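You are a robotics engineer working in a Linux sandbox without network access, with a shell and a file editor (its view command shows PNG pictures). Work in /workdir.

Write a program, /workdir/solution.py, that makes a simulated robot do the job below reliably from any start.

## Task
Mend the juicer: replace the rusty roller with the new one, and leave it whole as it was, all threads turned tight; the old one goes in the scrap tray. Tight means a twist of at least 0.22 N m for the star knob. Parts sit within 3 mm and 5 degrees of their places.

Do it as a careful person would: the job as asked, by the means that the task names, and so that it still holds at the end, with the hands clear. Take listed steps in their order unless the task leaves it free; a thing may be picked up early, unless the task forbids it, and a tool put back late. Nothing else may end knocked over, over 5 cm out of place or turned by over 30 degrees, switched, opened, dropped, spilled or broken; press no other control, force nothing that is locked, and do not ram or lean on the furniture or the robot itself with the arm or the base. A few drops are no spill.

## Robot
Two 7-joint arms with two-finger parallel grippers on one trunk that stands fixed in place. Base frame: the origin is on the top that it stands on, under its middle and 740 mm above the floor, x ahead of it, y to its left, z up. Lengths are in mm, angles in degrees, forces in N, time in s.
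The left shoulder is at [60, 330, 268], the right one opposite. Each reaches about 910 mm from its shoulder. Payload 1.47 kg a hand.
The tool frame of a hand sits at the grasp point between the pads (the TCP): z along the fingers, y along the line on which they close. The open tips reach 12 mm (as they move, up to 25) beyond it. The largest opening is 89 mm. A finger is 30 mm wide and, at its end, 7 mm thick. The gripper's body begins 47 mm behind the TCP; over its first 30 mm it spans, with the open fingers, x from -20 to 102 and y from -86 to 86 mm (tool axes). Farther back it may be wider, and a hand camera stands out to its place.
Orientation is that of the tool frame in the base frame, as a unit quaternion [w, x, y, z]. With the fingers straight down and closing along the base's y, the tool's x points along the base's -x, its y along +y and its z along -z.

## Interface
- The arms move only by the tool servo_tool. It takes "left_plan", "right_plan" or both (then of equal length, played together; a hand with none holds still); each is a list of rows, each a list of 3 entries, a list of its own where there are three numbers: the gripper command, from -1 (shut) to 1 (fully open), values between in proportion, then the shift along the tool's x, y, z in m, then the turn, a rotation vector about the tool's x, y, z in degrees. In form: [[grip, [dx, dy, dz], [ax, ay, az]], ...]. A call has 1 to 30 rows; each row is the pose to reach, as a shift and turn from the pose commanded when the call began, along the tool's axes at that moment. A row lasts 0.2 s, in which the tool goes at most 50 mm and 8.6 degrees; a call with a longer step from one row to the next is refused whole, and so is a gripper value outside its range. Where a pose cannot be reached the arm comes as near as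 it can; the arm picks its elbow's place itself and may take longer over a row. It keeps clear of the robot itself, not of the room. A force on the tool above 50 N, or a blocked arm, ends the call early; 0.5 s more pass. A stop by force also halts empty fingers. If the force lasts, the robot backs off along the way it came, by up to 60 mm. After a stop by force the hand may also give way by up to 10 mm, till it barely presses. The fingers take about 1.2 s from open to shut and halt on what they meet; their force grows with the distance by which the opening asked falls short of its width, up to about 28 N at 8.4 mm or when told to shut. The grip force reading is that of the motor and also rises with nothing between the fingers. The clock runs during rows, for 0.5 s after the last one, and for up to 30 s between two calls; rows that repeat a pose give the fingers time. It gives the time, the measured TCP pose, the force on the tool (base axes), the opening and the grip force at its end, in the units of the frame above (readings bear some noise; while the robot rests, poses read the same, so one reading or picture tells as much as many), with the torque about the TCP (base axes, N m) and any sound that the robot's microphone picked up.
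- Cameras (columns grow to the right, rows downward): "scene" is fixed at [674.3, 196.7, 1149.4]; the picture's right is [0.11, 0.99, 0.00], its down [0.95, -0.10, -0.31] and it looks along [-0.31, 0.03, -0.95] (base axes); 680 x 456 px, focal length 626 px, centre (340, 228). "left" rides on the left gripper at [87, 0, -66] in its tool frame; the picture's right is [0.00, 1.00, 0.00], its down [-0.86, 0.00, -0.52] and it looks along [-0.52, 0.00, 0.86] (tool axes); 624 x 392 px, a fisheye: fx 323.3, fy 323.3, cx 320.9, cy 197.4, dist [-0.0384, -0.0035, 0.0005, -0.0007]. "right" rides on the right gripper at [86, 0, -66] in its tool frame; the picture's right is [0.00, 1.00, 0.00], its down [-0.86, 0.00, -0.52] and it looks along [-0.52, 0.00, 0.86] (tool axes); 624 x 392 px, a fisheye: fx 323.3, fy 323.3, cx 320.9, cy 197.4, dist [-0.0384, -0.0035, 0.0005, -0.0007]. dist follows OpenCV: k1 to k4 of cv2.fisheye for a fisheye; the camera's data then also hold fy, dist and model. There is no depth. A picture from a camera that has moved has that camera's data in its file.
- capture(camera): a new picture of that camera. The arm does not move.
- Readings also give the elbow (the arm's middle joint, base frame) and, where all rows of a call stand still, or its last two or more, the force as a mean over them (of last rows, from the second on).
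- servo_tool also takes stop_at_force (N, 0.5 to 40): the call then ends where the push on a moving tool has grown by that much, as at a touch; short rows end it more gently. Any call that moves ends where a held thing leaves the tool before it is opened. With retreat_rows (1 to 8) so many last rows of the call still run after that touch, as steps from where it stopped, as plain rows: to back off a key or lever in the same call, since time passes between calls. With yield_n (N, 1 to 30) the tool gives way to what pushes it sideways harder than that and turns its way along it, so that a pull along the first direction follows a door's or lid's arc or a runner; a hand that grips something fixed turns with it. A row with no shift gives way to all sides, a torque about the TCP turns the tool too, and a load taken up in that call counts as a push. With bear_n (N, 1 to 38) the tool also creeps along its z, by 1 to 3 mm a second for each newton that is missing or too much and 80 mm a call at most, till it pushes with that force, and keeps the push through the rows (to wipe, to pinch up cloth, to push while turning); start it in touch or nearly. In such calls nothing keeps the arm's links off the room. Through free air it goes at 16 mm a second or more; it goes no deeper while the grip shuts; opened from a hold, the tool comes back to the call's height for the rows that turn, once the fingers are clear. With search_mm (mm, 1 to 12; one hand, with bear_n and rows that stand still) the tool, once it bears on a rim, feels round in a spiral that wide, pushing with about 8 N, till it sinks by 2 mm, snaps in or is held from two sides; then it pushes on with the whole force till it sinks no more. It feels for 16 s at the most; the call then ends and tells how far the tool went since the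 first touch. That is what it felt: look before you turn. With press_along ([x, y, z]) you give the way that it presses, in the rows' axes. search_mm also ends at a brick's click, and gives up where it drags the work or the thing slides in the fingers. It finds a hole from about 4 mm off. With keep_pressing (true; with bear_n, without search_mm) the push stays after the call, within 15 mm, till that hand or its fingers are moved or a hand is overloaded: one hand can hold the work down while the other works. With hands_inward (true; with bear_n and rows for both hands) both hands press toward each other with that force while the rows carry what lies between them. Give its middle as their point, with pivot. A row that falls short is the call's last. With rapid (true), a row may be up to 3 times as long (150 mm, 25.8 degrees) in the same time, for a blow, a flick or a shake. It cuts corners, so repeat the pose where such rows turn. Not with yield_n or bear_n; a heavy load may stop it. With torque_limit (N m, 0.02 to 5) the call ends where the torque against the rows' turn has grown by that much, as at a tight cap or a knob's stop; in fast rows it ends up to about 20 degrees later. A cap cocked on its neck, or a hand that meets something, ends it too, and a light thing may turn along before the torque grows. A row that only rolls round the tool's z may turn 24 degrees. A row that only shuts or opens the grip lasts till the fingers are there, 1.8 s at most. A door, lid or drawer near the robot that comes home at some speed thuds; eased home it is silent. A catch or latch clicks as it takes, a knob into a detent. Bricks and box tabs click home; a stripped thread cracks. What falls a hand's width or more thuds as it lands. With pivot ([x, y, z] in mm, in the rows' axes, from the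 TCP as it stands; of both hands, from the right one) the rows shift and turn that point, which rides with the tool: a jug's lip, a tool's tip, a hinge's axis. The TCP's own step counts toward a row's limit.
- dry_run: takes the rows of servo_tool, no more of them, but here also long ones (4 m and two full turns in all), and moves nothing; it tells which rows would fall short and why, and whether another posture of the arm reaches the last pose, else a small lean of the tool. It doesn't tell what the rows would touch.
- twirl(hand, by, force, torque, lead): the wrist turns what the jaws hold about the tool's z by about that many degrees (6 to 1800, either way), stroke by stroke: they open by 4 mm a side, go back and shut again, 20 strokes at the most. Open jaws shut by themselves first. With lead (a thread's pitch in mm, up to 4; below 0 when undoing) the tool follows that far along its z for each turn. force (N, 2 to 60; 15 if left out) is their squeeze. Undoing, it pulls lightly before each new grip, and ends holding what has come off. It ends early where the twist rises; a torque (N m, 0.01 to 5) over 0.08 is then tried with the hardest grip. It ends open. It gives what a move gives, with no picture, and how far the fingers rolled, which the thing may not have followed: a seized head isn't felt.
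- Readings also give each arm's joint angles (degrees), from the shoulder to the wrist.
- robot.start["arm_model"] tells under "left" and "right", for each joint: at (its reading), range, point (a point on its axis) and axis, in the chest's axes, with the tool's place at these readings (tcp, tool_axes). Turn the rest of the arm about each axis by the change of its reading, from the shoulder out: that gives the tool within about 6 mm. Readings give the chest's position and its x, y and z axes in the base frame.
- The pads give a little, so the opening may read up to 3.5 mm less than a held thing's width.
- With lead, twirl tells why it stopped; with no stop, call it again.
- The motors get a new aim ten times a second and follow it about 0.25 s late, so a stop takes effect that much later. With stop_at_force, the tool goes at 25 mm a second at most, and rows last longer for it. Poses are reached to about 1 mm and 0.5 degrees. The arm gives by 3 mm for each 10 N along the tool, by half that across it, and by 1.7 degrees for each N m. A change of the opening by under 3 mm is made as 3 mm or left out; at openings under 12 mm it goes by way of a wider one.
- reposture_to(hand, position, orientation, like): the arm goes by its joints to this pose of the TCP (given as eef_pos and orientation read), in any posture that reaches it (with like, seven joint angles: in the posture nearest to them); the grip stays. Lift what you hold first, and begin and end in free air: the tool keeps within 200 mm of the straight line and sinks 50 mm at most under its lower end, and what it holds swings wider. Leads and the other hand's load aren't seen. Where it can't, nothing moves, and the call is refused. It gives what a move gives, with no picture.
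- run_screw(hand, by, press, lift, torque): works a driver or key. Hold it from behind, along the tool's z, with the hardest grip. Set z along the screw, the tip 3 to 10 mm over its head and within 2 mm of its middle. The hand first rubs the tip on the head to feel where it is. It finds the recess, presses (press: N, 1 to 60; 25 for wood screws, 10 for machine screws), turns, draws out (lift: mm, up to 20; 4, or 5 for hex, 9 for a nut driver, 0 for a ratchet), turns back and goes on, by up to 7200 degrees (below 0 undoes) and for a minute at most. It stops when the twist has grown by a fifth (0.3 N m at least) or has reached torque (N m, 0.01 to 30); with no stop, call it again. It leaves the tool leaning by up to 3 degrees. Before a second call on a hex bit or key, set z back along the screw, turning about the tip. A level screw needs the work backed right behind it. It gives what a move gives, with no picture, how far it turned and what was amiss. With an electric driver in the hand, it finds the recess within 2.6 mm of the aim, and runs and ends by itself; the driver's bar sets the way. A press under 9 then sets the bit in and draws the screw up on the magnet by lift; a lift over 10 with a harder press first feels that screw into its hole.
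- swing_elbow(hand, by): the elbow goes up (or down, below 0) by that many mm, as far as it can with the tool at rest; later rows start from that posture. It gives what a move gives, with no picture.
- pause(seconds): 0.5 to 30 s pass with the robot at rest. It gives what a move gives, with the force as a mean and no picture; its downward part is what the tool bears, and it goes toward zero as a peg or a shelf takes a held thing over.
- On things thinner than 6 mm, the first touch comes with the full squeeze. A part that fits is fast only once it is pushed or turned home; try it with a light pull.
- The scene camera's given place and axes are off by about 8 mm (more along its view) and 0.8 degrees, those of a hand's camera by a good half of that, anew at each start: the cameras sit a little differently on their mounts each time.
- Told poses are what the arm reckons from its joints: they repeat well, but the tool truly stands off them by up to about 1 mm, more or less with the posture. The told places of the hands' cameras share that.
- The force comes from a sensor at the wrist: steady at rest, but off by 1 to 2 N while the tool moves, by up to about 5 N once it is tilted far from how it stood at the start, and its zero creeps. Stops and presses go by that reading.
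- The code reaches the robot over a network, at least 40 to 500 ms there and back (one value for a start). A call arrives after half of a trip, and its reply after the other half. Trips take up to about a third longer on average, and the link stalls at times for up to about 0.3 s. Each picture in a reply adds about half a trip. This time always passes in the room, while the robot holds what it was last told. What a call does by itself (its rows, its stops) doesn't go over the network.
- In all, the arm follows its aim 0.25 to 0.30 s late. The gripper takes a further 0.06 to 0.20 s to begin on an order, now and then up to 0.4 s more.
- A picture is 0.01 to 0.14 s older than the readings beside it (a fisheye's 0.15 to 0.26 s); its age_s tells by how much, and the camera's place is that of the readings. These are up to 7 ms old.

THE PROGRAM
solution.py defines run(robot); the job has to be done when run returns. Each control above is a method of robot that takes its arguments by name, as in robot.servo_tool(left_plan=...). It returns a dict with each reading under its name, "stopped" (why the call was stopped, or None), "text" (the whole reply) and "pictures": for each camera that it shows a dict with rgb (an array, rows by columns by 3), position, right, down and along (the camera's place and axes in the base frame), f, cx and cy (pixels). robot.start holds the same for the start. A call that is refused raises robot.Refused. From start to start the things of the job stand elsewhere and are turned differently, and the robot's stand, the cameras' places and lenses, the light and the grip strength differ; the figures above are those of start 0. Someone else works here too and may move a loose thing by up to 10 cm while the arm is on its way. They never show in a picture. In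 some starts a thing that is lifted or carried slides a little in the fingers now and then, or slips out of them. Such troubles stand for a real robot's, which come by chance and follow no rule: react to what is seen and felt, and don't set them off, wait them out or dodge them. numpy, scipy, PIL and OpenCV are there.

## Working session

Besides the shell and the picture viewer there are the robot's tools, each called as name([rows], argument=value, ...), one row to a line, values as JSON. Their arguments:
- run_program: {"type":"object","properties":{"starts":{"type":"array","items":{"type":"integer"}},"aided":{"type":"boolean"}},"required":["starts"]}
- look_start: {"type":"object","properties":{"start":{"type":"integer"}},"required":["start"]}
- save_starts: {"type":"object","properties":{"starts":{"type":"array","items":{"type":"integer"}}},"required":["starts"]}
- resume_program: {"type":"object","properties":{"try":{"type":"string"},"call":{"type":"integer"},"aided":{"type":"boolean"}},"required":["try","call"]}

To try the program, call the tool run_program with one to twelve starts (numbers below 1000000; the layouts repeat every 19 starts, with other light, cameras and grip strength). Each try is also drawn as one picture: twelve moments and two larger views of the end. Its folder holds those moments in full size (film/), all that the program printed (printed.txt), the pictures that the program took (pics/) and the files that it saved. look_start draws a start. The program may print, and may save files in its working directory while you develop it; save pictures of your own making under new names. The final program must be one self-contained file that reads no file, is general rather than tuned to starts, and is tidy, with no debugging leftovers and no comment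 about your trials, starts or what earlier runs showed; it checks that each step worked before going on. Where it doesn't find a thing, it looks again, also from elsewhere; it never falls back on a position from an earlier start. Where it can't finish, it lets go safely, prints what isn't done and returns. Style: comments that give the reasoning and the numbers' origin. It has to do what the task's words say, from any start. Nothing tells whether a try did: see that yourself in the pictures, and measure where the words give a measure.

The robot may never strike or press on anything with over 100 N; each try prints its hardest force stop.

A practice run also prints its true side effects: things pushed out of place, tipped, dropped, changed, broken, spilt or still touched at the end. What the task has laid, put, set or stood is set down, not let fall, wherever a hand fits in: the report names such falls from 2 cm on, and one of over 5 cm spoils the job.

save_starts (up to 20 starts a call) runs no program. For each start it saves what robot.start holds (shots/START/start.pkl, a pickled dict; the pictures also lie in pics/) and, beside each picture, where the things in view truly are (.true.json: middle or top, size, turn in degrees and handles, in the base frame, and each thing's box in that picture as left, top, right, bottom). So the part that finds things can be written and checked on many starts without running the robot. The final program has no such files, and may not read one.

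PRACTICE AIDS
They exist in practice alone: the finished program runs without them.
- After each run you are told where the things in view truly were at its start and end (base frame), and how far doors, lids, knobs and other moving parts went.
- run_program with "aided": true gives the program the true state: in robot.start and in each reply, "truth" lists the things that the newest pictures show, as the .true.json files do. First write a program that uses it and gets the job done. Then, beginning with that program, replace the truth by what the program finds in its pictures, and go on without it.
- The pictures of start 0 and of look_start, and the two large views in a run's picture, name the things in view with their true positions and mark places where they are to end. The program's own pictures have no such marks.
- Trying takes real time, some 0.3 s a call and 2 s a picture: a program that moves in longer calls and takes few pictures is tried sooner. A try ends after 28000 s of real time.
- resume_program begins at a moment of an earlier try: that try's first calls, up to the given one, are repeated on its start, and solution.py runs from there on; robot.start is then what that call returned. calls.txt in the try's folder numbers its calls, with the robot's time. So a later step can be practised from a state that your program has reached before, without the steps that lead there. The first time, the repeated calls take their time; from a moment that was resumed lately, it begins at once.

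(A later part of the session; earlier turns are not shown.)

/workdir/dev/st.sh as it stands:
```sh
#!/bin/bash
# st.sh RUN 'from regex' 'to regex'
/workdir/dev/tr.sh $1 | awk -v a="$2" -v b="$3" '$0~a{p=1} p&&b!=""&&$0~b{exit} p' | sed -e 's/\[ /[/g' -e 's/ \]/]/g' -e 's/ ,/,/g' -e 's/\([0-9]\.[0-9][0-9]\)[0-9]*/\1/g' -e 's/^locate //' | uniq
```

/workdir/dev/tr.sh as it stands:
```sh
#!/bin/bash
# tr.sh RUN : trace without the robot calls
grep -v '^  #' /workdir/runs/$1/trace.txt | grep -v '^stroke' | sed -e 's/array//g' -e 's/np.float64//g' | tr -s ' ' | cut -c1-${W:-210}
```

```bash
cd /workdir; for s in 14 6 15; do echo "=== $s"; W=165 dev/st.sh 021_start$s 'DROPPED' '' | grep -v "held err" | head -24; done
```

```text
=== 14
DROPPED star knob [284.65 -390.5 215. 65.7 0.08]
TROUBLE dropped on purpose ['<lambda>', 'take_off', 'stand_up', 'park', 'go_above', 'travel', 'move']
star knob 2 44 [0.71, 0.67, 0.59, 0.59, 0.58] (([156.85, 0.28, 17.77]), ([0.99, -0.16, -0.02]), 102.8) None err [0. -0.7 0.5] star k tilt 90
star knob 3 43 [0.65, 0.64, 0.64, 0.63, 0.62] (([156.47, -0.35, 17.2]), ([0.99, -0.15, 0.01]), 81.0) 0.9 err [-0.6 -0.8 0.4] star k tilt 90
TROUBLE the star knob is out of reach ['<lambda>', 'take_off', 'stand_up', 'take']
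star knob 2 44 [0.75, 0.75, 0.74, 0.64, 0.63] (([156.17, 0.12, 16.79]), ([0.99, -0.17, 0.]), 29.8) None err [-0.7 -0.4 -0.2] star k tilt 90
star knob 3 43 [0.68, 0.64, 0.64, 0.63, 0.61] (([156.98, -0.41, 16.17]), ([0.98, -0.16, 0.08]), 78.0) 1.2 err [-0.4 -1.2 0.3] star k tilt 90
TROUBLE the star knob is out of reach ['<lambda>', 'take_off', 'stand_up', 'take']
star knob 2 44 [0.76, 0.74, 0.74, 0.62, 0.61] (([156.51, 0.01, 16.96]), ([0.99, -0.16, 0.01]), 74.3) None err [-0.4 -0.6 0.1] star k tilt 90
star knob 3 43 [0.7, 0.67, 0.67, 0.67, 0.66] (([156.7, -0.35, 17.48]), ([0.99, -0.15, 0.03]), 80.7) 0.7 err [-0.4 -0.9 0.9] star k tilt 90
TROUBLE the star knob is out of reach ['<lambda>', 'take_off', 'stand_up', 'take']
star knob 2 44 [0.73, 0.71, 0.7, 0.68, 0.62] (([155.84, -0.44, 17.16]), ([0.99, -0.14, -0.01]), 89.8) None err [-0.9 -0.3 0.] star k tilt 90
star knob 3 43 [0.64, 0.63, 0.61, 0.59, 0.59] (([156.39, -0.4, 17.05]), ([0.99, -0.15, -0.]), 81.4) 0.6 err [-0.7 -0.7 0.] star k tilt 90
TROUBLE the star knob is out of reach ['<lambda>', 'take_off', 'stand_up', 'take']
star knob 2 44 [0.71, 0.71, 0.69, 0.67, 0.63] (([155.73, -0.29, 17.05]), ([0.99, -0.13, -0.01]), 83.5) None err [-0.8 -0. -0.] star k tilt 90
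star knob 3 43 [0.68, 0.67, 0.66, 0.66, 0.65] (([156.49, -0.51, 16.66]), ([0.99, -0.14, 0.01]), 81.6) 0.9 err [-0.6 -0.8 -0.2] star k tilt 90
TROUBLE the star knob is out of reach ['<lambda>', 'take_off', 'stand_up', 'take']
GAVE UP the star knob is out of reach
=== 6
DROPPED star knob [335.39 -417.52 195.72 71.22 0.07]
TROUBLE dropped on purpose ['<lambda>', 'take_off', 'stand_up', 'park', 'go_above', 'travel', 'move']
star knob 2 7 [0.88, 0.8, 0.0, 0.0, 0.0] (([4.5, -51.98, 0.]), ([0., 0., 1.]), 34.2) None err [4.5 -3.1 -1.] star k tilt 58
star knob 3 45 [0.82, 0.8, 0.8, 0.77, 0.76] (([-10.48, -61.36, 5.98]), ([0.66, 0.54, 0.52]), 67.7) 18.7 err [-0.9 -0.4 -1.7] star k tilt 58
TROUBLE the star knob is out of reach ['<lambda>', 'take_off', 'stand_up', 'take']
star knob 2 26 [0.84, 0.76, 0.74, 0.65, 0.52] (([4.55, -51.25, 0.]), ([0., 0., 1.]), -2.5) None err [5. -2.7 -1.] star k tilt 58
star knob 3 36 [0.81, 0.8, 0.79, 0.74, 0.55] (([-10.54, -61.9, 6.55]), ([0.67, 0.53, 0.52]), 68.0) 19.6 err [-1.3 -0.9 -1.2] star k tilt 58
TROUBLE the star knob is out of reach ['<lambda>', 'take_off', 'stand_up', 'take']
star knob 2 26 [0.79, 0.78, 0.75, 0.7, 0.63] (([-11.15, -62.69, 2.92]), ([0.65, 0.56, 0.52]), 77.1) None err [-2.3 -0.5 -4.8] star k tilt 58
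star knob 3 44 [0.81, 0.81, 0.81, 0.8, 0.8] (([-10.75, -61.78, 5.69]), ([0.66, 0.54, 0.52]), 69.9) 2.9 err [-1.4 -0.4 -2.] star k tilt 58
TROUBLE the star knob is out of reach ['<lambda>', 'take_off', 'stand_up', 'take']
star knob 2 26 [0.91, 0.73, 0.68, 0.54, 0.48] (([4.25, -51.25, 0.]), ([0., 0., 1.]), -2.6) None err [4.8 -2.4 -1.] star k tilt 58
star knob 3 36 [0.83, 0.82, 0.82, 0.78, 0.53] (([-10.26, -62.1, 6.88]), ([0.66, 0.53, 0.53]), 69.8) 19.4 err [-1.3 -1.1 -0.7] star k tilt 58
TROUBLE the star knob is out of reach ['<lambda>', 'take_off', 'stand_up', 'take']
star knob 2 26 [0.8, 0.76, 0.73, 0.65, 0.54] (([4.06, -51.14, 0.]), ([0., 0., 1.]), 1.3) None err [4.7 -2.2 -1.] star k tilt 58
star knob 3 36 [0.8, 0.8, 0.8, 0.8, 0.8] (([-10.64, -61.34, 6.]), ([0.66, 0.52, 0.54]), 73.9) 18.9 err [-1.2 -0.5 -1.5] star k tilt 58
TROUBLE the star knob is out of reach ['<lambda>', 'take_off', 'stand_up', 'take']
GAVE UP the star knob is out of reach
=== 15
DROPPED star knob [336.51 291.21 196.12 92.71 0.07]
TROUBLE dropped on purpose ['<lambda>', 'take_off', 'stand_up', 'park', 'go_above', 'travel', 'move']
star knob 2 44 [0.84, 0.81, 0.64, 0.63, 0.5] (([17., 183.64, 27.]), ([0., 0., -1.]), -96.2) None err [-0.3 -1.3 -1.] star k tilt 180
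star knob 3 45 [0.68, 0.68, 0.67, 0.67, 0.65] (([15.24, 183.56, 30.41]), ([0.03, -0.01, -1.]), -47.3) 3.8 err [0.5 -0.1 2.4] star k tilt 180
star knob 1 2 [0.96, 0.45] (([13.93, 182.56, 30.41]), ([0.02, -0.02, -1.]), -107.1) 1.6 err [0.7 1.7 2.4] star k tilt 180
star knob 1 2 [0.97, 0.44] (([14.4, 182.65, 30.41]), ([0.02, -0.02, -1.]), -107.7) 0.5 err [0.4 1.3 2.4] star k tilt 180
grip star knob [4.38 -0.63 10.8] [-0.8 0.03 0.59]
DROPPED star knob [431.7 204.21 130. -37.06 8.76]
TROUBLE dropped on purpose ['<lambda>', 'take_off', 'stand_up', 'park', 'go_above', 'travel', 'move']
star knob 2 46 [0.79, 0.79, 0.68, 0.68, 0.68] (([-0.94, 105.77, 27.]), ([0., 0., -1.]), -102.1) None err [-0.7 -0.5 -1.] star k tilt 180
star knob 3 47 [0.65, 0.64, 0.64, 0.64, 0.63] (([-1.73, 106.14, 29.33]), ([0.01, -0.01, -1.]), -104.7) 2.5 err [-0. -0.2 1.3] star k tilt 180
star knob 1 2 [0.87, 0.55] (([-2.61, 106.6, 29.33]), ([0.01, -0.01, -1.]), -105.1) 1.0 err [0.9 0. 1.3] star k tilt 180
star knob 2 44 [0.75, 0.75, 0.66, 0.66, 0.66] (([-1.68, 106.18, 27.]), ([0., 0., -1.]), -101.8) None err [0.1 -0.3 -1.] star k tilt 180
star knob 3 47 [0.65, 0.64, 0.64, 0.64, 0.61] (([-1.81, 106.24, 29.5]), ([0.01, -0.01, -1.]), -46.1) 2.5 err [0. -0.3 1.5] star k tilt 180
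star knob 1 2 [0.88, 0.54] (([-2.41, 106.44, 29.5]), ([0.01, -0.01, -1.]), -44.7) 0.6 err [0.6 -0. 1.5] star k tilt 180
star knob 1 2 [0.86, 0.43] (([-2.9, 106.33, 29.5]), ([0.01, -0.01, -1.]), -44.7) 0.5 err [0.9 0.4 1.5] star k tilt 180
grip star knob [3.6 -0.07 10.51] [-0.8 0. 0.6]
DROPPED star knob [325.8 182.4 108.6 -151.45 57.14]
TROUBLE dropped on purpose ['<lambda>', 'take_off', 'stand_up', 'park', 'go_above', 'travel', 'move']
star knob 2 43 [0.52, 0.48, 0.46, 0.45, 0.42] (([-40.38, 74.18, 11.56]), ([0.78, -0.57, 0.25]), 21.5) None err [-0.6 -0.4 -2.] star k tilt 90
star knob 3 47 [0.52, 0.51, 0.5, 0.5, 0.47] (([-41.19, 76.38, 15.88]), ([0.74, -0.66, 0.12]), 45.5) 4.9 err [1.1 -0. 0.6] star k tilt 90
TROUBLE the star knob is out of reach ['<lambda>', 'take_off', 'stand_up', 'take']
star knob 2 43 [0.53, 0.5, 0.5, 0.43, 0.41] (([-42.01, 75.27, 16.84]), ([0.81, -0.58, 0.01]), 52.9) None err [0.9 -0.2 0.] star k tilt 90
star knob 3 47 [0.49, 0.41, 0.4, 0.4, 0.38] (([-41.21, 75.82, 15.11]), ([0.78, -0.62, 0.09]), 41.3) 2.0 err [0.7 -0.5 -0.7] star k tilt 90
```

```bash
cd /workdir; for s in 12 13 3; do echo "=== $s"; W=165 dev/st.sh 021_start$s 'DROPPED rusty' '' | grep -v "held err\|scrap tray" | head -17; done;  echo == 18; W=165 dev/st.sh 021_start18 'STEP tightening the second' '' | grep -v "held err" | head -16
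```

```text
=== 12
DROPPED rusty roller [294.68 256.62 295. 7.52 1.5]
TROUBLE dropped on purpose ['scrap', 'lay_in_tray', 'travel', 'move']
rusty roller 2 20 [0.83, 0.8, 0.73, 0.7, 0.7] (([62.33, -130.72, 22.]), ([-1., -0.07, 0.]), -101.0) None err [0.8 0.7 -0.] rusty tilt 90
rusty roller 3 21 [0.66, 0.66, 0.66, 0.57, 0.57] (([62.8, -130.88, 22.]), ([-1., -0.07, 0.]), 102.2) 0.5 err [0.4 0.5 -0.] rusty tilt 90
rusty roller 1 3 [0.93, 0.93, 0.93] (([62.82, -131.17, 22.]), ([-1., -0.07, 0.]), 97.9) 0.3 err [0.2 0.7 -0.] rusty tilt 90
rusty roller 2 20 [0.85, 0.85, 0.85, 0.73, 0.73] (([62.52, -131.01, 22.15]), ([-1., -0.06, 0.01]), -91.0) None err [0.5 0.8 0.2] rusty tilt 90
rusty roller 3 21 [0.71, 0.69, 0.61, 0.61, 0.59] (([62.87, -131., 21.98]), ([-1., -0.07, 0.]), -160.8) 0.4 err [0.3 0.6 -0.] rusty tilt 90
rusty roller 1 3 [0.92, 0.92, 0.92] (([63.14, -131.4, 22.]), ([-1., -0.07, 0.]), 95.1) 0.5 err [-0.2 0.6 -0.] rusty tilt 90
rusty roller 2 20 [0.83, 0.82, 0.81, 0.72, 0.72] (([62.19, -130.6, 23.08]), ([-1., -0.05, 0.06]), -161.7) None err [1. 0.8 1.1] rusty tilt 90
rusty roller 3 21 [0.65, 0.64, 0.58, 0.58, 0.57] (([62.51, -130.16, 23.08]), ([-1., -0.03, 0.06]), -162.4) 0.5 err [1.1 0.2 1.1] rusty tilt 90
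rusty roller 1 3 [0.92, 0.91, 0.42] (([62.95, -131.2, 22.]), ([1., 0.07, 0.]), 92.8) 1.6 err [0.1 0.6 0.] rusty tilt 90
rusty roller 2 20 [0.84, 0.83, 0.81, 0.7, 0.7] (([62.65, -130.96, 22.]), ([-1., -0.07, 0.]), -88.8) None err [0.4 0.7 -0.] rusty tilt 90
rusty roller 3 21 [0.72, 0.72, 0.64, 0.64, 0.63] (([62.97, -131.05, 22.]), ([-1., -0.07, 0.]), -87.4) 0.3 err [0.2 0.5 -0.] rusty tilt 90
rusty roller 1 3 [0.93, 0.93, 0.17] (([63.3, -131.42, 22.]), ([1., 0.07, 0.]), 94.2) 0.5 err [-0.3 0.5 -0.] rusty tilt 90
rusty roller 2 20 [0.84, 0.83, 0.82, 0.72, 0.72] (([62.33, -130.77, 22.99]), ([-1., -0.04, 0.06]), -165.2) None err [0.8 0.8 1.] rusty tilt 90
rusty roller 3 21 [0.66, 0.61, 0.57, 0.57, 0.57] (([63., -130.97, 21.99]), ([-1., -0.07, 0.]), -120.8) 1.2 err [0.2 0.4 -0.] rusty tilt 90
rusty roller 1 3 [0.93, 0.93, 0.93] (([63.1, -131.42, 21.99]), ([-1., -0.07, 0.]), -104.4) 0.5 err [-0.2 0.7 -0.] rusty tilt 90
=== 13
DROPPED rusty roller [298.01 258.84 295. 16.85 1.87]
TROUBLE dropped on purpose ['scrap', 'lay_in_tray', 'travel', 'move']
rusty roller 2 20 [0.82, 0.76, 0.76, 0.7, 0.65] (([57.02, 21.11, 63.82]), ([-0.26, -0.97, 0.01]), -22.6) None err [-0.8 -1.3 -0.2] rusty tilt 90
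rusty roller 3 21 [0.84, 0.82, 0.72, 0.71, 0.7] (([56.65, 20.69, 64.07]), ([0.26, 0.97, 0.01]), 116.3) 0.6 err [-0.9 -0.8 0.1] rusty tilt 90
rusty roller 1 5 [0.64, 0.3, 0.3, 0.24, 0.23] (([56.65, 20.92, 64.07]), ([0.26, 0.97, 0.01]), 110.1) 0.2 err [-0.7 -0.9 0.1] rusty tilt 90
rusty roller 1 3 [0.65, 0.22, 0.11] (([57.05, 21.52, 64.07]), ([0.25, 0.97, 0.01]), 112.9) 0.7 err [-0.6 -1.6 0.1] rusty tilt 90
TROUBLE the fingers did not shut on the rusty roller ['scrap', 'move_into_open', 'pick_up']
rusty roller 2 20 [0.75, 0.75, 0.73, 0.73, 0.4] (([56.82, 21.74, 63.13]), ([0.25, 0.97, 0.]), 80.6) None err [-0.3 -0.6 -0.9] rusty tilt 90
rusty roller 3 21 [0.8, 0.77, 0.69, 0.69, 0.69] (([56.59, 21.77, 64.09]), ([0.25, 0.97, 0.02]), 91.3) 1.0 err [-0.1 -0.5 0.1] rusty tilt 90
rusty roller 1 5 [0.64, 0.3, 0.28, 0.26, 0.23] (([56.49, 21.62, 64.09]), ([0.25, 0.97, 0.02]), 91.6) 0.2 err [-0.1 -0.3 0.1] rusty tilt 90
rusty roller 1 3 [0.66, 0.23, 0.12] (([56.74, 21.93, 64.09]), ([0.24, 0.97, 0.02]), 94.2) 0.4 err [-0.1 -0.7 0.1] rusty tilt 90
TROUBLE the fingers did not shut on the rusty roller ['scrap', 'move_into_open', 'pick_up']
rusty roller 2 20 [0.77, 0.76, 0.76, 0.74, 0.74] (([56.78, 22.2, 63.27]), ([-0.25, -0.97, 0.]), -101.2) None err [-0.9 -0.9 -0.7] rusty tilt 90
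rusty roller 3 21 [0.83, 0.82, 0.7, 0.7, 0.7] (([56.6, 22.13, 63.88]), ([0.25, 0.97, 0.01]), 82.4) 0.6 err [-0.8 -0.8 -0.1] rusty tilt 90
rusty roller 1 5 [0.59, 0.27, 0.26, 0.22, 0.0] (([56.41, 21.78, 63.88]), ([0.25, 0.97, 0.01]), 77.2) 0.4 err [-0.9 -0.4 -0.1] rusty tilt 90
rusty roller 1 4 [0.66, 0.22, 0.12, 0.09] (([56.7, 22.77, 63.88]), ([0.25, 0.97, 0.01]), 82.5) 1.0 err [-0.5 -1.3 -0.1] rusty tilt 90
TROUBLE the fingers did not shut on the rusty roller ['scrap', 'move_into_open', 'pick_up']
=== 3
DROPPED rusty roller [259.23 247.36 295. 28.05 12.86]
TROUBLE dropped on purpose ['scrap', 'lay_in_tray', 'travel', 'move']
rusty roller 2 20 [0.88, 0.87, 0.85, 0.74, 0.74] (([-52.32, -72.19, 22.]), ([1., -0.02, 0.]), -86.5) None err [-0.9 -0.4 0.] rusty tilt 90
rusty roller 3 21 [0.67, 0.66, 0.65, 0.57, 0.56] (([-51.86, -72.23, 22.]), ([-1., 0.01, 0.]), -91.2) 0.5 err [-0.5 -0.1 0.] rusty tilt 90
rusty roller 1 4 [0.43, 0.22, 0.15, 0.06] (([-51.64, -72.66, 22.]), ([-1., 0.01, 0.]), -92.4) 0.5 err [-0.1 -0.2 0.] rusty tilt 90
rusty roller 1 3 [0.61, 0.61, 0.07] (([-52.77, -72.22, 22.]), ([-1., 0.02, 0.]), -100.1) 1.2 err [-1.2 -0.7 0.] rusty tilt 90
TROUBLE the fingers did not shut on the rusty roller ['scrap', 'move_into_open', 'pick_up']
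rusty roller 2 20 [0.75, 0.74, 0.66, 0.63, 0.62] (([-52.4, -72.61, 23.99]), ([1., -0.03, 0.07]), 18.1) None err [-0.7 -0.7 2.] rusty tilt 90
rusty roller 3 21 [0.69, 0.69, 0.61, 0.59, 0.59] (([-52.11, -72.45, 22.]), ([1., -0.02, 0.]), -88.2) 2.0 err [-0.6 -0.4 0.] rusty tilt 90
rusty roller 1 4 [0.43, 0.22, 0.2, 0.06] (([-52.3, -72.89, 22.]), ([1., -0.02, 0.]), -88.1) 0.5 err [-0.4 -0.9 0.] rusty tilt 90
rusty roller 1 3 [0.59, 0.06, 0.0] (([-52.42, -72.85, 22.]), ([1., -0.02, 0.]), -89.4) 0.1 err [-0.5 -0.9 0.] rusty tilt 90
TROUBLE the fingers did not shut on the rusty roller ['scrap', 'move_into_open', 'pick_up']
rusty roller 2 20 [0.71, 0.7, 0.63, 0.62, 0.61] (([-52.64, -72.37, 24.35]), ([1., -0.03, 0.08]), 16.6) None err [0. -0.7 2.4] rusty tilt 90
rusty roller 3 21 [0.7, 0.68, 0.59, 0.58, 0.58] (([-52.37, -72.38, 21.42]), ([-1., 0.01, 0.01]), -128.3) 2.9 err [0.2 -0.5 -0.6] rusty tilt 90
rusty roller 1 4 [0.38, 0.21, 0.19, 0.08] (([-52.05, -72.54, 21.42]), ([-1., 0.01, 0.01]), -128.0) 0.4 err [0.5 -0.4 -0.6] rusty tilt 90
rusty roller 1 3 [0.47, 0.09, 0.06] (([-52.05, -72.25, 21.42]), ([-1., 0.01, 0.01]), -130.2) 0.3 err [0.3 -0.2 -0.6] rusty tilt 90
TROUBLE the fingers did not shut on the rusty roller ['scrap', 'move_into_open', 'pick_up']
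== 18
STEP tightening the second star knob
star knob 1 2 [0.64, 0.6] (([106.24, 191.49, 0.]), ([0., 0., 1.]), 55.2) 1.8 err [-0.3 -2.8 -2.] star k tilt 37
star knob 1 2 [0.55, 0.53] (([105.57, 191.74, 0.]), ([0., 0., 1.]), 172.4) 0.7 err [0.3 -2.5 -2.] star k tilt 37
TROUBLE the fingers did not shut on the star knob ['<lambda>', 'screw_on', 'put_on', 'take', 'pick_up']
star knob 2 46 [0.79, 0.7, 0.68, 0.66, 0.61] (([103.88, 194.17, 0.]), ([0., 0., 1.]), -3.2) None err [2.3 -4. -2.] star k tilt 39
star knob 3 45 [0.73, 0.73, 0.59, 0.58, 0.53] (([101.23, 181.95, 5.57]), ([0.14, 0.6, 0.79]), 173.3) 13.7 err [-0. -0.8 0.7] star k tilt 39
TROUBLE the star knob is out of reach ['<lambda>', 'screw_on', 'put_on', 'stand_up', 'take']
star knob 2 45 [0.79, 0.74, 0.73, 0.68, 0.62] (([103.29, 194.24, 0.]), ([0., 0., 1.]), 50.0) None err [2.7 -3.7 -2.] star k tilt 39
star knob 3 45 [0.73, 0.61, 0.58, 0.52, 0.51] (([100.98, 181.84, 5.85]), ([0.15, 0.6, 0.79]), 51.2) 13.9 err [0. -0.7 0.9] star k tilt 39
TROUBLE the star knob is out of reach ['<lambda>', 'screw_on', 'put_on', 'stand_up', 'take']
star knob 2 46 [0.74, 0.7, 0.69, 0.67, 0.61] (([103.57, 194.16, 0.]), ([0., 0., 1.]), -2.4) None err [2.5 -3.8 -2.] star k tilt 39
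star knob 3 45 [0.73, 0.57, 0.55, 0.51, 0.51] (([101., 181.65, 5.74]), ([0.15, 0.61, 0.78]), 50.4) 14.0 err [0. -0.7 0.6] star k tilt 39
TROUBLE the star knob is out of reach ['<lambda>', 'screw_on', 'put_on', 'stand_up', 'take']
star knob 2 46 [0.78, 0.72, 0.72, 0.69, 0.61] (([103.43, 194.27, 0.]), ([0., 0., 1.]), 51.6) None err [2.6 -3.8 -2.] star k tilt 39
star knob 3 45 [0.72, 0.61, 0.58, 0.54, 0.52] (([101.31, 181.87, 5.85]), ([0.13, 0.6, 0.79]), 121.1) 13.9 err [0. -0.8 0.8] star k tilt 39
TROUBLE the star knob is out of reach ['<lambda>', 'screw_on', 'put_on', 'stand_up', 'take']
```

```bash
cd /workdir && wc -l src/*.py && cat src/0_head.py src/a_geometry.py src/b_things.py
```

```text
    23 src/0_head.py
   172 src/a_geometry.py
    77 src/b_things.py
   277 src/f_vision.py
    69 src/k_kin.py
   386 src/m_arm.py
   243 src/p_parts.py
   211 src/r_bench.py
   601 src/t_job.py
  2059 total
"""Mend the cane juicer: swap its rusty roller for the new one.

Lengths are in mm, angles in degrees, forces in N, torques in N m.
"""

import copy
import functools
import itertools
import math

import cv2
import numpy as np
from scipy.spatial.transform import Rotation


class Trouble(Exception):
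    """A step did not work out."""


class Lost(Trouble):
    """The thing that was held has left the fingers."""


# ---------------------------------------------------------------------------
# Geometry
# ---------------------------------------------------------------------------

UP = np.array([0.0, 0.0, 1.0])


def unit(v):
    return v / np.linalg.norm(v)


def wrap(angle):
    return (angle + 180.0) % 360.0 - 180.0


def bearing(v):
    return math.degrees(math.atan2(v[1], v[0]))


def level(angle):
    """The level unit vector with this bearing."""
    return np.array([math.cos(math.radians(angle)), math.sin(math.radians(angle)), 0.0])


def turn(axis, angle):
    x, y, z = axis
    cross = np.array([[0.0, -z, y], [z, 0.0, -x], [-y, x, 0.0]])
    a = math.radians(angle)
    return np.eye(3) + math.sin(a) * cross + (1.0 - math.cos(a)) * cross @ cross


def turn_vector(matrix):
    return Rotation.from_matrix(matrix).as_rotvec(degrees=True)


class Frame:
    """A rigid pose: its axes (as columns) and its origin."""

    def __init__(self, origin=(0.0, 0.0, 0.0), axes=None):
        self.p = np.array(origin, float)
        self.R = np.eye(3) if axes is None else np.array(axes, float)

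    def __call__(self, points):
        return np.asarray(points, float) @ self.R.T + self.p

    def __mul__(self, other):
        return Frame(self(other.p), self.R @ other.R)

    def local(self, points):
        return (np.asarray(points, float) - self.p) @ self.R

    def inverse(self):
        return Frame(-self.R.T @ self.p, self.R.T)

    def shifted(self, by):
        return Frame(self.p + by, self.R)

    def nudged(self, six):
        """Shifted by six[:3] mm and turned by six[3:] degrees, in its own axes."""
        return self * Frame(six[:3], Rotation.from_rotvec(six[3:], degrees=True).as_matrix())

    @property
    def yaw(self):
        return bearing(self.R[:, 0])


HALF_TURN = Frame(axes=np.diag([1.0, -1.0, -1.0]))


def upright(origin, yaw=0.0):
    return Frame(origin, turn(UP, yaw))


def pointing(origin, axis):
    """A frame whose z is this axis and whose y is level."""
    axis = unit(np.asarray(axis, float))
    y = np.cross(UP, axis)
    y = unit(y) if np.linalg.norm(y) > 1e-6 else np.array([0.0, 1.0, 0.0])
    return Frame(origin, np.column_stack([np.cross(y, axis), y, axis]))


def hand_pose(point, heading, tilt=0.0):
    """The tool with its fingers down and its camera toward this bearing.

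    A tilt about the closing line raises the camera's side.
    """
    x = level(heading)
    axes = np.column_stack([x, np.cross(-UP, x), -UP])
    return Frame(point, axes @ turn((0.0, 1.0, 0.0), tilt))


def heading_of(pose):
    return bearing(np.cross(pose.R[:, 1], -UP))


def tilt_of(pose):
    return math.degrees(math.atan2(pose.R[:, 2] @ level(heading_of(pose)), -pose.R[2, 2]))


class Solid:
    """A box, or a cylinder along its own z, with the name of its paint."""

    def __init__(self, frame, half, is_round, paint):
        self.frame, self.half = frame, np.array(half, float)
        self.is_round, self.paint = is_round, paint

    def placed(self, frame):
        return Solid(frame * self.frame, self.half, self.is_round, self.paint)

    @property
    def lowest(self):
        x, y, z = np.abs(self.frame.R[2]) * self.half
        return self.frame.p[2] - z - (math.hypot(x, y) if self.is_round else x + y)

    def distance(self, points):
        """How far the points lie outside the surface (below zero inside)."""
        q = np.abs(self.frame.local(points))
        if self.is_round:
            q = np.stack([np.hypot(q[..., 0], q[..., 1]), q[..., 2]], -1) - self.half[1:]
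        else:
            q = q - self.half
        return np.linalg.norm(np.maximum(q, 0.0), axis=-1) + np.minimum(q.max(-1), 0.0)

    def depth(self, eye, rays):
        """How far each unit ray from the eye goes till it enters (inf for a miss)."""
        out = np.full(len(rays), np.inf)
        to = self.frame.p - eye
        slack = to @ to - self.half @ self.half
        near = np.flatnonzero(rays @ to > math.sqrt(slack)) if slack > 0 else np.arange(len(rays))
        o, d = self.frame.local(eye), rays[near] @ self.frame.R + 1e-9
        first, second = (-self.half - o) / d, (self.half - o) / d
        enter, leave = np.minimum(first, second).max(1), np.maximum(first, second).min(1)
        if self.is_round:
            a, b = (d[:, :2] ** 2).sum(1), d[:, :2] @ o[:2]
            square = b * b - a * (o[:2] @ o[:2] - self.half[0] ** 2)
            root = np.sqrt(np.maximum(square, 0.0))
            enter = np.maximum(enter, (-b - root) / a)
            leave = np.where(square > 0, np.minimum(leave, (root - b) / a), -1.0)
        hit = (enter < leave) & (leave > 0)
        out[near[hit]] = np.maximum(enter[hit], 0.0)
        return out


def box(xs, ys, zs, paint):
    spans = np.array([xs, ys, zs], float)
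    return Solid(Frame(spans.mean(1)), np.ptp(spans, axis=1) / 2, False, paint)


def post(x, y, radius, zs, paint):
    return Solid(Frame((x, y, np.mean(zs))), (radius, radius, np.ptp(zs) / 2), True, paint)


def rod(a, b, radius, paint):
    a, b = np.asarray(a, float), np.asarray(b, float)
    half = (radius, radius, np.linalg.norm(b - a) / 2)
    return Solid(pointing((a + b) / 2, b - a), half, True, paint)


def placed(solids, frame):
    return [solid.placed(frame) for solid in solids]


def lowest(solids):
    return min(solid.lowest for solid in solids)


def clearance(solids, points, radii=0.0):
    """For each ball, the gap to the nearest of the solids."""
    gaps = np.full(np.shape(points)[:-1], 1e4)
    for solid in solids:
        gaps = np.minimum(gaps, solid.distance(points))
    return gaps - radii


# ---------------------------------------------------------------------------
# The things, as measured in calibrated pictures and by touch
# ---------------------------------------------------------------------------

# The juicer's frame lies on the bench midway between the studs, x along the
# machine and y away from the label. Edges of the paint "unsure" aren't fitted.
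STUDS = ((-84.0, 0.0), (84.0, 0.0))
BUSHES = ((23.5, -13.6), (-23.5, -13.6), (0.0, 27.1))
BED_TOP, ROLLER_SEAT, PLATE_SEAT, KNOB_SEAT, STUD_TOP = 43.0, 82.0, 123.0, 131.0, 143.0

BED = [box((-100, 100), (-43, 56), (35, BED_TOP), "green"),
       box((-110, -60), (-49.5, 62.5), (0, 35), "brown"),
       box((60, 110), (-49.5, 62.5), (0, 35), "brown")]
BED += [post(x, y, 10.5, (BED_TOP, BED_TOP + 0.1), "brass") for x, y in BUSHES]
BED += [post(x, y, 7, (BED_TOP, BED_TOP + 0.2), "unsure") for x, y in BUSHES]
FITTINGS = [box((-60, 60), (-43, 56), (0, 35), "unsure"), box((-134, 134), (-5, 18), (0, 3), "unsure")]
FITTINGS += [post(x, y, 9, (BED_TOP, PLATE_SEAT), "unsure") for x, y in STUDS]
FITTINGS += [post(x, y, 4, (PLATE_SEAT, STUD_TOP), "unsure") for x, y in STUDS]

# The plate's frame is on its underside, between the stud holes.
HANDLE_Y = 6.5
PLATE = [box((-100, 100), (-43, 56), (0, 8), "green"),
         box((-33, 33), (HANDLE_Y - 6.5, HANDLE_Y + 6.5), (32, 43), "black"),
         box((-31.5, -22.5), (HANDLE_Y - 5.5, HANDLE_Y + 5.5), (8, 32), "black"),
         box((22.5, 31.5), (HANDLE_Y - 5.5, HANDLE_Y + 5.5), (8, 32), "black")]
PLATE_MARKS = [box((-45.2, 45.2), (-40.7, -27.4), (8, 8.1), "paper")]
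PLATE_MARKS += [post(x, y, 10.5, (8, 8.1), "brass") for x, y in BUSHES]
PLATE_MARKS += [post(x, y, 7, (8, 8.2), "unsure") for x, y in BUSHES]

# The knob's frame is under its sleeve, KNOB_GRIP below the TCP of a hand that
# turns it. Its thread is six turns of 1 mm.
KNOB_GRIP, THREAD = 30.0, 6.0
KNOB = [post(0, 0, 17.5, (14.5, 27), "black"), post(0, 0, 9, (0, 14.5), "brass")]
STAR = [post(0, 0, 15.4, (14.5, 26.6), "black"), KNOB[1]]
STAR += [post(*10.3 * level(angle)[:2], 7.1, (14.5, 25.9), "black") for angle in range(30, 360, 60)]

PIN = 23.0  # how far a roller's pins stand out of its body


def roller(side="unsure", ends="unsure"):
    """A roller about its middle, z along its axis."""
    return [post(0, 0, 22, (-39, 39), side), post(0, 0, 6, (-62, 62), side),
            post(0, 0, 21.9, (-39.1, 39.1), ends)]


TRAY = [box((-90, 90), (-55, 55), (0, 4), "blue")]
TRAY += [box((x - 1.5, x + 1.5), (-55, 55), (0, 36), "blue") for x in (-88.5, 88.5)]
TRAY += [box((-90, 90), (y - 1.5, y + 1.5), (0, 36), "blue") for y in (-53.5, 53.5)]

# The block with a hole, in which a roller can stand.
BLOCK_TOP = 26.0
BLOCK = [box((-30, 30), (-30, 30), (0, BLOCK_TOP), "brown"), post(0, 0, 8, (26, 26.1), "hole"),
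         box((-54, 54), (-11, 11), (0, 3), "unsure")]

# The leaflet's frame is the middle of its front edge; it leans back over its foot.
LEAFLET = [box((-210, 210), (0, 297), (-2, 0), "paper").placed(Frame(axes=turn((1, 0, 0), 63))),
           box((-210, 210), (2, 193), (0, 2), "unsure"), box((-210, 210), (135, 193), (0, 200), "unsure")]

# Heights from which to look for a fallen thing: on the block, the bed, the plate, the pins.
FLOORS = (22.0, BED_TOP, 80.0, 110.0, KNOB_SEAT, STUD_TOP + 2)

# The mast between the two arms, in the base frame.
MAST = [post(0, 0, 50, (0, 92), "unsure"), box((-125, 73), (-28, 28), (90, 106), "unsure"),
        rod((-8, 0, 100), (-190, 0, 800), 24, "unsure")]

# The juicer is screwed to its bench, so the walls, the canes that are racked on one
# and the wall shelf with its brackets have their places in the juicer's frame.
BENCH = ((-700, 700), (-325, 535))
ROOM = [box(*BENCH, (-40, 0), "wood"),
        box((-1000, 1500), (550, 700), (-100, 1500), "unsure"),
        box((-1000, -875), (-1000, 700), (-100, 1500), "unsure"),
        box((-875, -780), (-1000, -270), (-100, 1500), "unsure"),
        box((-470, 440), (410, 550), (670, 715), "unsure"),
        box((-365, -325), (410, 550), (570, 715), "unsure"),
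        box((300, 340), (410, 550), (570, 715), "unsure")]
```

```bash
cd /workdir && cat src/f_vision.py
```

```text
# ---------------------------------------------------------------------------
# Seeing: a coarse search by colour, then a fit of the model's edges
# ---------------------------------------------------------------------------

# Typical colours, read from pictures. Only their differences across an edge
# are used, in logarithms, where brightness and colour cast cancel.
PAINTS = {"wood": (175, 142, 105), "green": (64, 104, 76), "black": (48, 46, 48),
          "brass": (150, 120, 40), "paper": (190, 185, 168), "brown": (115, 78, 62),
          "blue": (35, 72, 115), "steel": (150, 148, 145), "mirror": (125, 106, 81),
          "rust": (98, 58, 45), "hole": (30, 22, 16)}


def tones(rgb):
    """Two measures of hue, and brightness, which shadows and glare make less telling."""
    r, g, b = np.moveaxis(np.log(np.asarray(rgb, np.float32) + 12), -1, 0)
    return np.stack([r - g, b - g, 0.12 * (r + g + b)], -1)


def sample(image, pixels):
    grid = np.asarray(pixels, np.float32)
    return cv2.remap(image, grid[..., 0], grid[..., 1], cv2.INTER_LINEAR)


class View:
    """A picture, its camera, and the fingers that stand in it."""

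    def __init__(self, picture, mount=None, fingers=()):
        self.rgb = picture["rgb"].astype(np.float32)
        self.tones = tones(cv2.GaussianBlur(self.rgb, (0, 0), 0.7))
        self.grain = np.median(np.linalg.norm(self.tones[:, 2:] - self.tones[:, :-2], axis=-1))
        axes = np.column_stack([picture["right"], picture["down"], picture["along"]])
        self.told = Frame(picture["position"], Rotation.from_matrix(axes).as_matrix())
        self.camera = self.told * (mount or Frame())
        self.focal = np.array([picture["f"], picture.get("fy") or picture["f"]], float)
        self.centre = np.array([picture["cx"], picture["cy"]], float)
        self.size = np.array(self.rgb.shape[1::-1])
        self.fingers = list(fingers)
        # The lens as a table from the angle off its axis to the distance from the centre.
        self.angles = np.linspace(0, 1.45, 600)
        if picture.get("model") == "fisheye":
            self.radii = self.angles * np.polyval([*picture["dist"][::-1], 1], self.angles ** 2)
        else:
            self.radii = np.tan(self.angles)

    def balanced(self):
        """The tones without this camera's brightness and cast, which the bench's wood gives away."""
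        red, blue, light = np.moveaxis(self.tones, -1, 0)
        wooden = (red > 0.08) & (blue < -0.15) & (light > 1.5)
        if wooden.sum() < 2000:
            return self.tones
        return self.tones - np.median(self.tones[wooden], 0) + tones(PAINTS["wood"])

    def project(self, points, camera=None):
        q = (camera or self.camera).local(points)
        off = np.hypot(q[..., 0], q[..., 1]) + 1e-9
        radius = np.interp(np.arctan2(off, q[..., 2]), self.angles, self.radii)
        return self.centre + self.focal * q[..., :2] * (radius / off)[..., None]

    def rays(self, pixels):
        xy = (pixels - self.centre) / self.focal
        radius = np.linalg.norm(xy, axis=-1, keepdims=True) + 1e-9
        angle = np.interp(radius, self.radii, self.angles)
        return np.concatenate([xy / radius * np.sin(angle), np.cos(angle)], -1) @ self.camera.R.T

    def holds(self, pixels, border=3):
        """Inside the picture, and inside the fisheye's black corners."""
        inside = ((pixels > border) & (pixels < self.size - 1 - border)).all(-1)
        return inside & (np.linalg.norm((pixels - self.centre) / self.focal, axis=-1) < 0.97)

    def cast(self, pixels, solids):
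        """For each pixel, the paint of the nearest solid and its distance."""
        rays, solids = self.rays(pixels), list(solids) + self.fingers
        depths = np.array([np.full(len(rays), 1e5)] + [solid.depth(self.camera.p, rays) for solid in solids])
        return np.array(["none"] + [solid.paint for solid in solids])[depths.argmin(0)], depths.min(0)


def edges(solid, eye, spacing):
    """Points on a solid's edges and outline as seen from the eye, with their directions."""
    lines, (a, b, c) = [], solid.half
    points, ways = [], []
    if solid.is_round:
        angles = np.linspace(0, 2 * np.pi, max(12, int(2 * np.pi * a / spacing)), endpoint=False)
        ring = np.column_stack([np.cos(angles), np.sin(angles), 0 * angles])
        for z in (c, -c) if c > 0.5 else (c,):
            points.append(a * ring + z * UP)
            ways.append(np.cross(UP, ring))
        x, y, _ = solid.frame.local(eye)
        if math.hypot(x, y) > a:
            spread = math.degrees(math.acos(a / math.hypot(x, y)))
            lines = [(a * level(bearing((x, y)) + side * spread), 2) for side in (-1, 1)]
    else:
        for axis, signs in itertools.product(range(3), itertools.product((-1, 1), repeat=2)):
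            middle = np.insert(signs, axis, 0) * solid.half
            if c > 0.5 or middle[2] > 0:
                lines.append((middle, axis))
    for middle, axis in lines:
        count = int(2 * solid.half[axis] / spacing)
        along = (np.arange(count) + 0.5) / max(count, 1) * 2 - 1
        points.append(middle + np.outer(along * solid.half[axis], np.eye(3)[axis]))
        ways.append(np.tile(np.eye(3)[axis], (count, 1)))
    return solid.frame(np.vstack(points)), np.vstack(ways) @ solid.frame.R.T


def expected_edges(view, solids, scenery):
    """The edge points that should show: places, pixels, normals and the step in tone."""
    eye = view.camera.p
    apart = np.linalg.norm(solids[0].frame.p - eye) / view.focal[0]
    found = [edges(solid, eye, apart * max(3.5, solid.half.max() / 18)) for solid in solids]
    points, ways = (np.vstack(part) for part in zip(*found))
    pixels = view.project(points)
    normals = (view.project(points + 0.2 * ways) - pixels)[:, ::-1] * (1, -1)
    normals /= np.linalg.norm(normals, axis=1, keepdims=True) + 1e-12
    inside = view.holds(pixels)
    points, pixels, normals = points[inside], pixels[inside], normals[inside]
    paints, depths = view.cast(np.vstack([pixels - 1.3 * normals, pixels + 1.3 * normals]), solids + scenery)
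    paints, depths = paints.reshape(2, -1), depths.reshape(2, -1)
    # One side of a true edge lies at the point's own distance; at a grazing outline, nearly.
    keep = (np.abs(depths - np.linalg.norm(points - eye, axis=1)) < 3 + 9 * apart).any(0)
    keep &= np.isin(paints, list(PAINTS)).all(0) & (paints[0] != paints[1])
    colours = np.array([[PAINTS[paint] for paint in side[keep]] for side in paints], float).reshape(2, -1, 3)
    # Polished steel may look lighter or darker than what is beside it, so no step is foretold there.
    matt = ~np.isin(paints[:, keep], ("steel", "mirror")).any(0)
    return points[keep], pixels[keep], normals[keep], np.diff(tones(colours), axis=0)[0] * matt[:, None]


def seek_edges(view, pixels, normals, steps, reach):
    """How far along its normal each edge really lies, and whether it was found."""
    offsets = np.arange(-reach - 2.5, reach + 2.51, 0.5)
    lines = pixels[:, None] + offsets[:, None] * normals[:, None]
    size, profile = np.linalg.norm(steps, axis=1, keepdims=True), sample(view.tones, lines)
    change = profile[:, 7:-3] - profile[:, 3:-7]
    least = np.where(size > 0, np.clip(0.2 * size, 0.035, 0.08), max(0.028, 2.6 * view.grain))
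    # Where no step is foretold, the nearest clear one is taken; highlights would be the strongest.
    strength = np.linalg.norm(change, axis=-1)
    clear = np.minimum(strength, 2 * least) * (strength == cv2.dilate(strength, np.ones((1, 3))))
    rise = np.where(size > 0, np.einsum("nkc,nc->nk", change, steps / (size + 1e-9)), clear)
    best = (rise * (1 - 0.5 * (offsets[5:-5] / reach) ** 2)).argmax(1)
    rows = np.arange(len(best))
    found = rise[rows, best] > least[:, 0]
    # Logarithms shift a blurred edge toward its dark side, so it is centred on plain colours.
    colours = sample(view.rgb, lines)[rows[:, None], best[:, None] + np.arange(11)]
    change = np.einsum("nkc,nc->nk", np.diff(colours, axis=1), colours[:, 8] - colours[:, 2])
    weights = np.maximum(change, 0) ** 2 + 1e-6
    return offsets[best + 5] + weights @ np.linspace(-2.25, 2.25, 10) / weights.sum(1), found


def fit(views, model, pose, slack, scenery, reaches=(12, 8, 5, 3, 2), calibrate=False):
    """Moves the model till its edges lie on those in the views.

    slack tells how far the pose may be off, along and about its own axes. With
    calibrate, the camera's seat on its mount is fitted too. Gives the pose and
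    the share of the expected edges that are there.
    """
    # A hand camera sits about 5 mm and half a degree off its told place.
    slack = np.concatenate([slack, np.repeat((5.0, 0.5), 3) * calibrate])
    free, total, share = np.flatnonzero(slack), np.zeros(12), 0.0
    for reach in reaches:
        matches, expected = [], 0
        for view in views:
            points, pixels, normals, steps = expected_edges(view, placed(model, pose), scenery)
            if len(points):
                shifts, found = seek_edges(view, pixels, normals, steps, reach)
                goals = pixels + shifts[:, None] * normals
                matches.append((view, pose.local(points[found]), goals[found], normals[found]))
                expected += len(points)
        if sum(len(match[1]) for match in matches) < 15:
            return pose, 0.0

        def misses(change):
            thing = pose.nudged(change[:6])
            return np.concatenate([((view.project(thing(points), view.camera.nudged(change[6:])) - goals)
                                    * normals).sum(1) for view, points, goals, normals in matches])

        errors, change = misses(np.zeros(12)), np.zeros(12)
        slopes = np.column_stack([(misses(0.05 * np.eye(12)[i]) - errors) / 0.05 for i in free])
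        # Neighbouring points err alike, hence the heavy weight of the slack.
        stiffness = 4 / slack[free] ** 2
        for scale in np.geomspace(reach, max(0.2 * reach, 0.6), 6):
            weights = 1 / (1 + ((errors + slopes @ change[free]) / scale) ** 2) ** 2
            change[free] = -np.linalg.solve(slopes.T @ (slopes * weights[:, None]) + np.diag(stiffness),
                                            slopes.T @ (weights * errors) + stiffness * total[free])
        share = (np.abs(misses(change)) < 1.2).sum() / expected
        pose, total = pose.nudged(change[:6]), total + change
        for view in views:
            view.camera = view.camera.nudged(change[6:])
    return pose, share


def ramp(values, low, high):
    return np.clip((values - low) / (high - low), 0, 1)


def likeness(shades, colour):
    """How much these tones have this colour, from 0 to 1."""
    red, blue, light = np.moveaxis(shades, -1, 0)
    dark = tones(PAINTS["wood"])[2] - light
    if colour == "green":
        return ramp(-red, 0.1, 0.25) * ramp(-blue, 0.05, 0.15)
    if colour == "blue":
        return ramp(blue - red, 0.15, 0.3) * ramp(blue, 0.05, 0.15)
    if colour == "black":
        return ramp(dark, 0.1, 0.2) * ramp(np.hypot(red, blue), 0.2, 0.12)
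    if colour == "brass":
        return ramp(-blue, 0.42, 0.6)
    if colour == "rust":
        return ramp(red, 0.24, 0.32) * ramp(dark, 0.03, 0.1)
    return ramp(red - blue, 0.33, 0.2) * ramp(red, -0.25, -0.1)


def coverage(views, solids, scenery):
    """For each of a thing's paints, how much has that colour where it should show; the least of these."""
    inside = np.array(list(itertools.product((-0.55, 0.0, 0.55), repeat=3)))
    points = np.vstack([solid.frame(inside * solid.half) for solid in solids])
    own = np.repeat([solid.paint for solid in solids], len(inside))
    likes = {solid.paint: [] for solid in solids}
    for view in views:
        pixels = view.project(points)
        paints, depths = view.cast(pixels, solids)
        shown = view.holds(pixels) & (paints == own) & (view.cast(pixels, scenery)[1] > depths)
        shades = sample(view.balanced, pixels[None])[0]
        for paint, values in likes.items():
            values += list(likeness(shades[shown & (own == paint)], paint))
    return min((np.mean(values) for values in likes.values() if len(values) > 8 * len(views)), default=0.0)


def evidence(view, colour, scenery):
    """How like the colour each pixel is, and for every third one how far ahead that tells anything.

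    A pixel tells nothing about what is behind a known thing, nor where that thing has the colour itself.
    """
    coarse = np.stack(np.meshgrid(*(np.arange(0.0, n + 2, 3) for n in view.size)), -1)
    paints, depths = view.cast(coarse.reshape(-1, 2), scenery)
    plain = [paint for paint, rgb in PAINTS.items() if likeness(tones(rgb), colour) < 0.2]
    depths = (depths * np.isin(paints, plain)).reshape(coarse.shape[:2]).astype(np.float32)
    return likeness(view.balanced, colour).astype(np.float32), cv2.erode(depths, np.ones((3, 3)))


def search(views, colour, size, height, area, scenery, count=3, floors=(0.0,)):
    """The likeliest upright frames, on one of the floors, under a patch of this colour, size and height.

    area is a frame and the spans of x and y in it.
    """
    frame, xs, ys = area
    cell = max(3.0, min(size) / 16)
    grid = frame(np.stack(np.meshgrid(np.arange(*xs, cell), np.arange(*ys, cell), 0.0), -1)[:, :, 0])
    span = np.arange(-int(max(size) * 0.75 / cell) - 4, int(max(size) * 0.75 / cell) + 5) * cell
    offsets = np.stack(np.meshgrid(span, span, 0.0), -1)[:, :, 0]
    yaws = np.arange(0, 180, 1200 / max(size)) if len(size) == 2 else [0.0]
    maps = [evidence(view, colour, scenery) for view in views]
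    scores = np.zeros((len(floors), len(yaws)) + grid.shape[:2], np.float32)
    for floor, layer in zip(floors, scores):
        places = grid + (floor + height) * UP
        total, weight = np.zeros((2,) + grid.shape[:2], np.float32)
        for view, (like, depths) in zip(views, maps):
            pixels, apart = view.project(places), np.linalg.norm(view.camera.p - places, axis=-1)
            # Steep views tell the most.
            worth = ((view.camera.p[2] - floor - height) / apart) ** 2
            worth *= view.holds(pixels) & (sample(depths, pixels / 3) > apart - 15)
            total += worth * sample(like, pixels)
            weight += worth
        # What no view shows doesn't count for the patch, and counts half against its rim.
        within, around = total / (weight + 0.03), (total + 0.015) / (weight + 0.03)
        for yaw, score in zip(yaws, layer):
            patch = Solid(upright((0, 0, 0), yaw), (size[0] / 2, size[-1] / 2, 1e3), len(size) == 1, colour)
            outside = patch.distance(offsets)
            inner, rim = outside < 0, (outside > cell) & (outside < 4 * cell)
            score += cv2.filter2D(within, -1, inner / inner.sum()) - 0.7 * cv2.filter2D(around, -1, rim / rim.sum())
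    frames = []
    while len(frames) < count and scores.max() > 0.12:
        floor, yaw, *peak = np.unravel_index(scores.argmax(), scores.shape)
        place = grid[tuple(peak)]
        frames.append(upright(place + floors[floor] * UP, frame.yaw + yaws[yaw]))
        scores[:, :, np.linalg.norm(grid - place, axis=-1) < 0.6 * min(size)] = 0
    return frames
```

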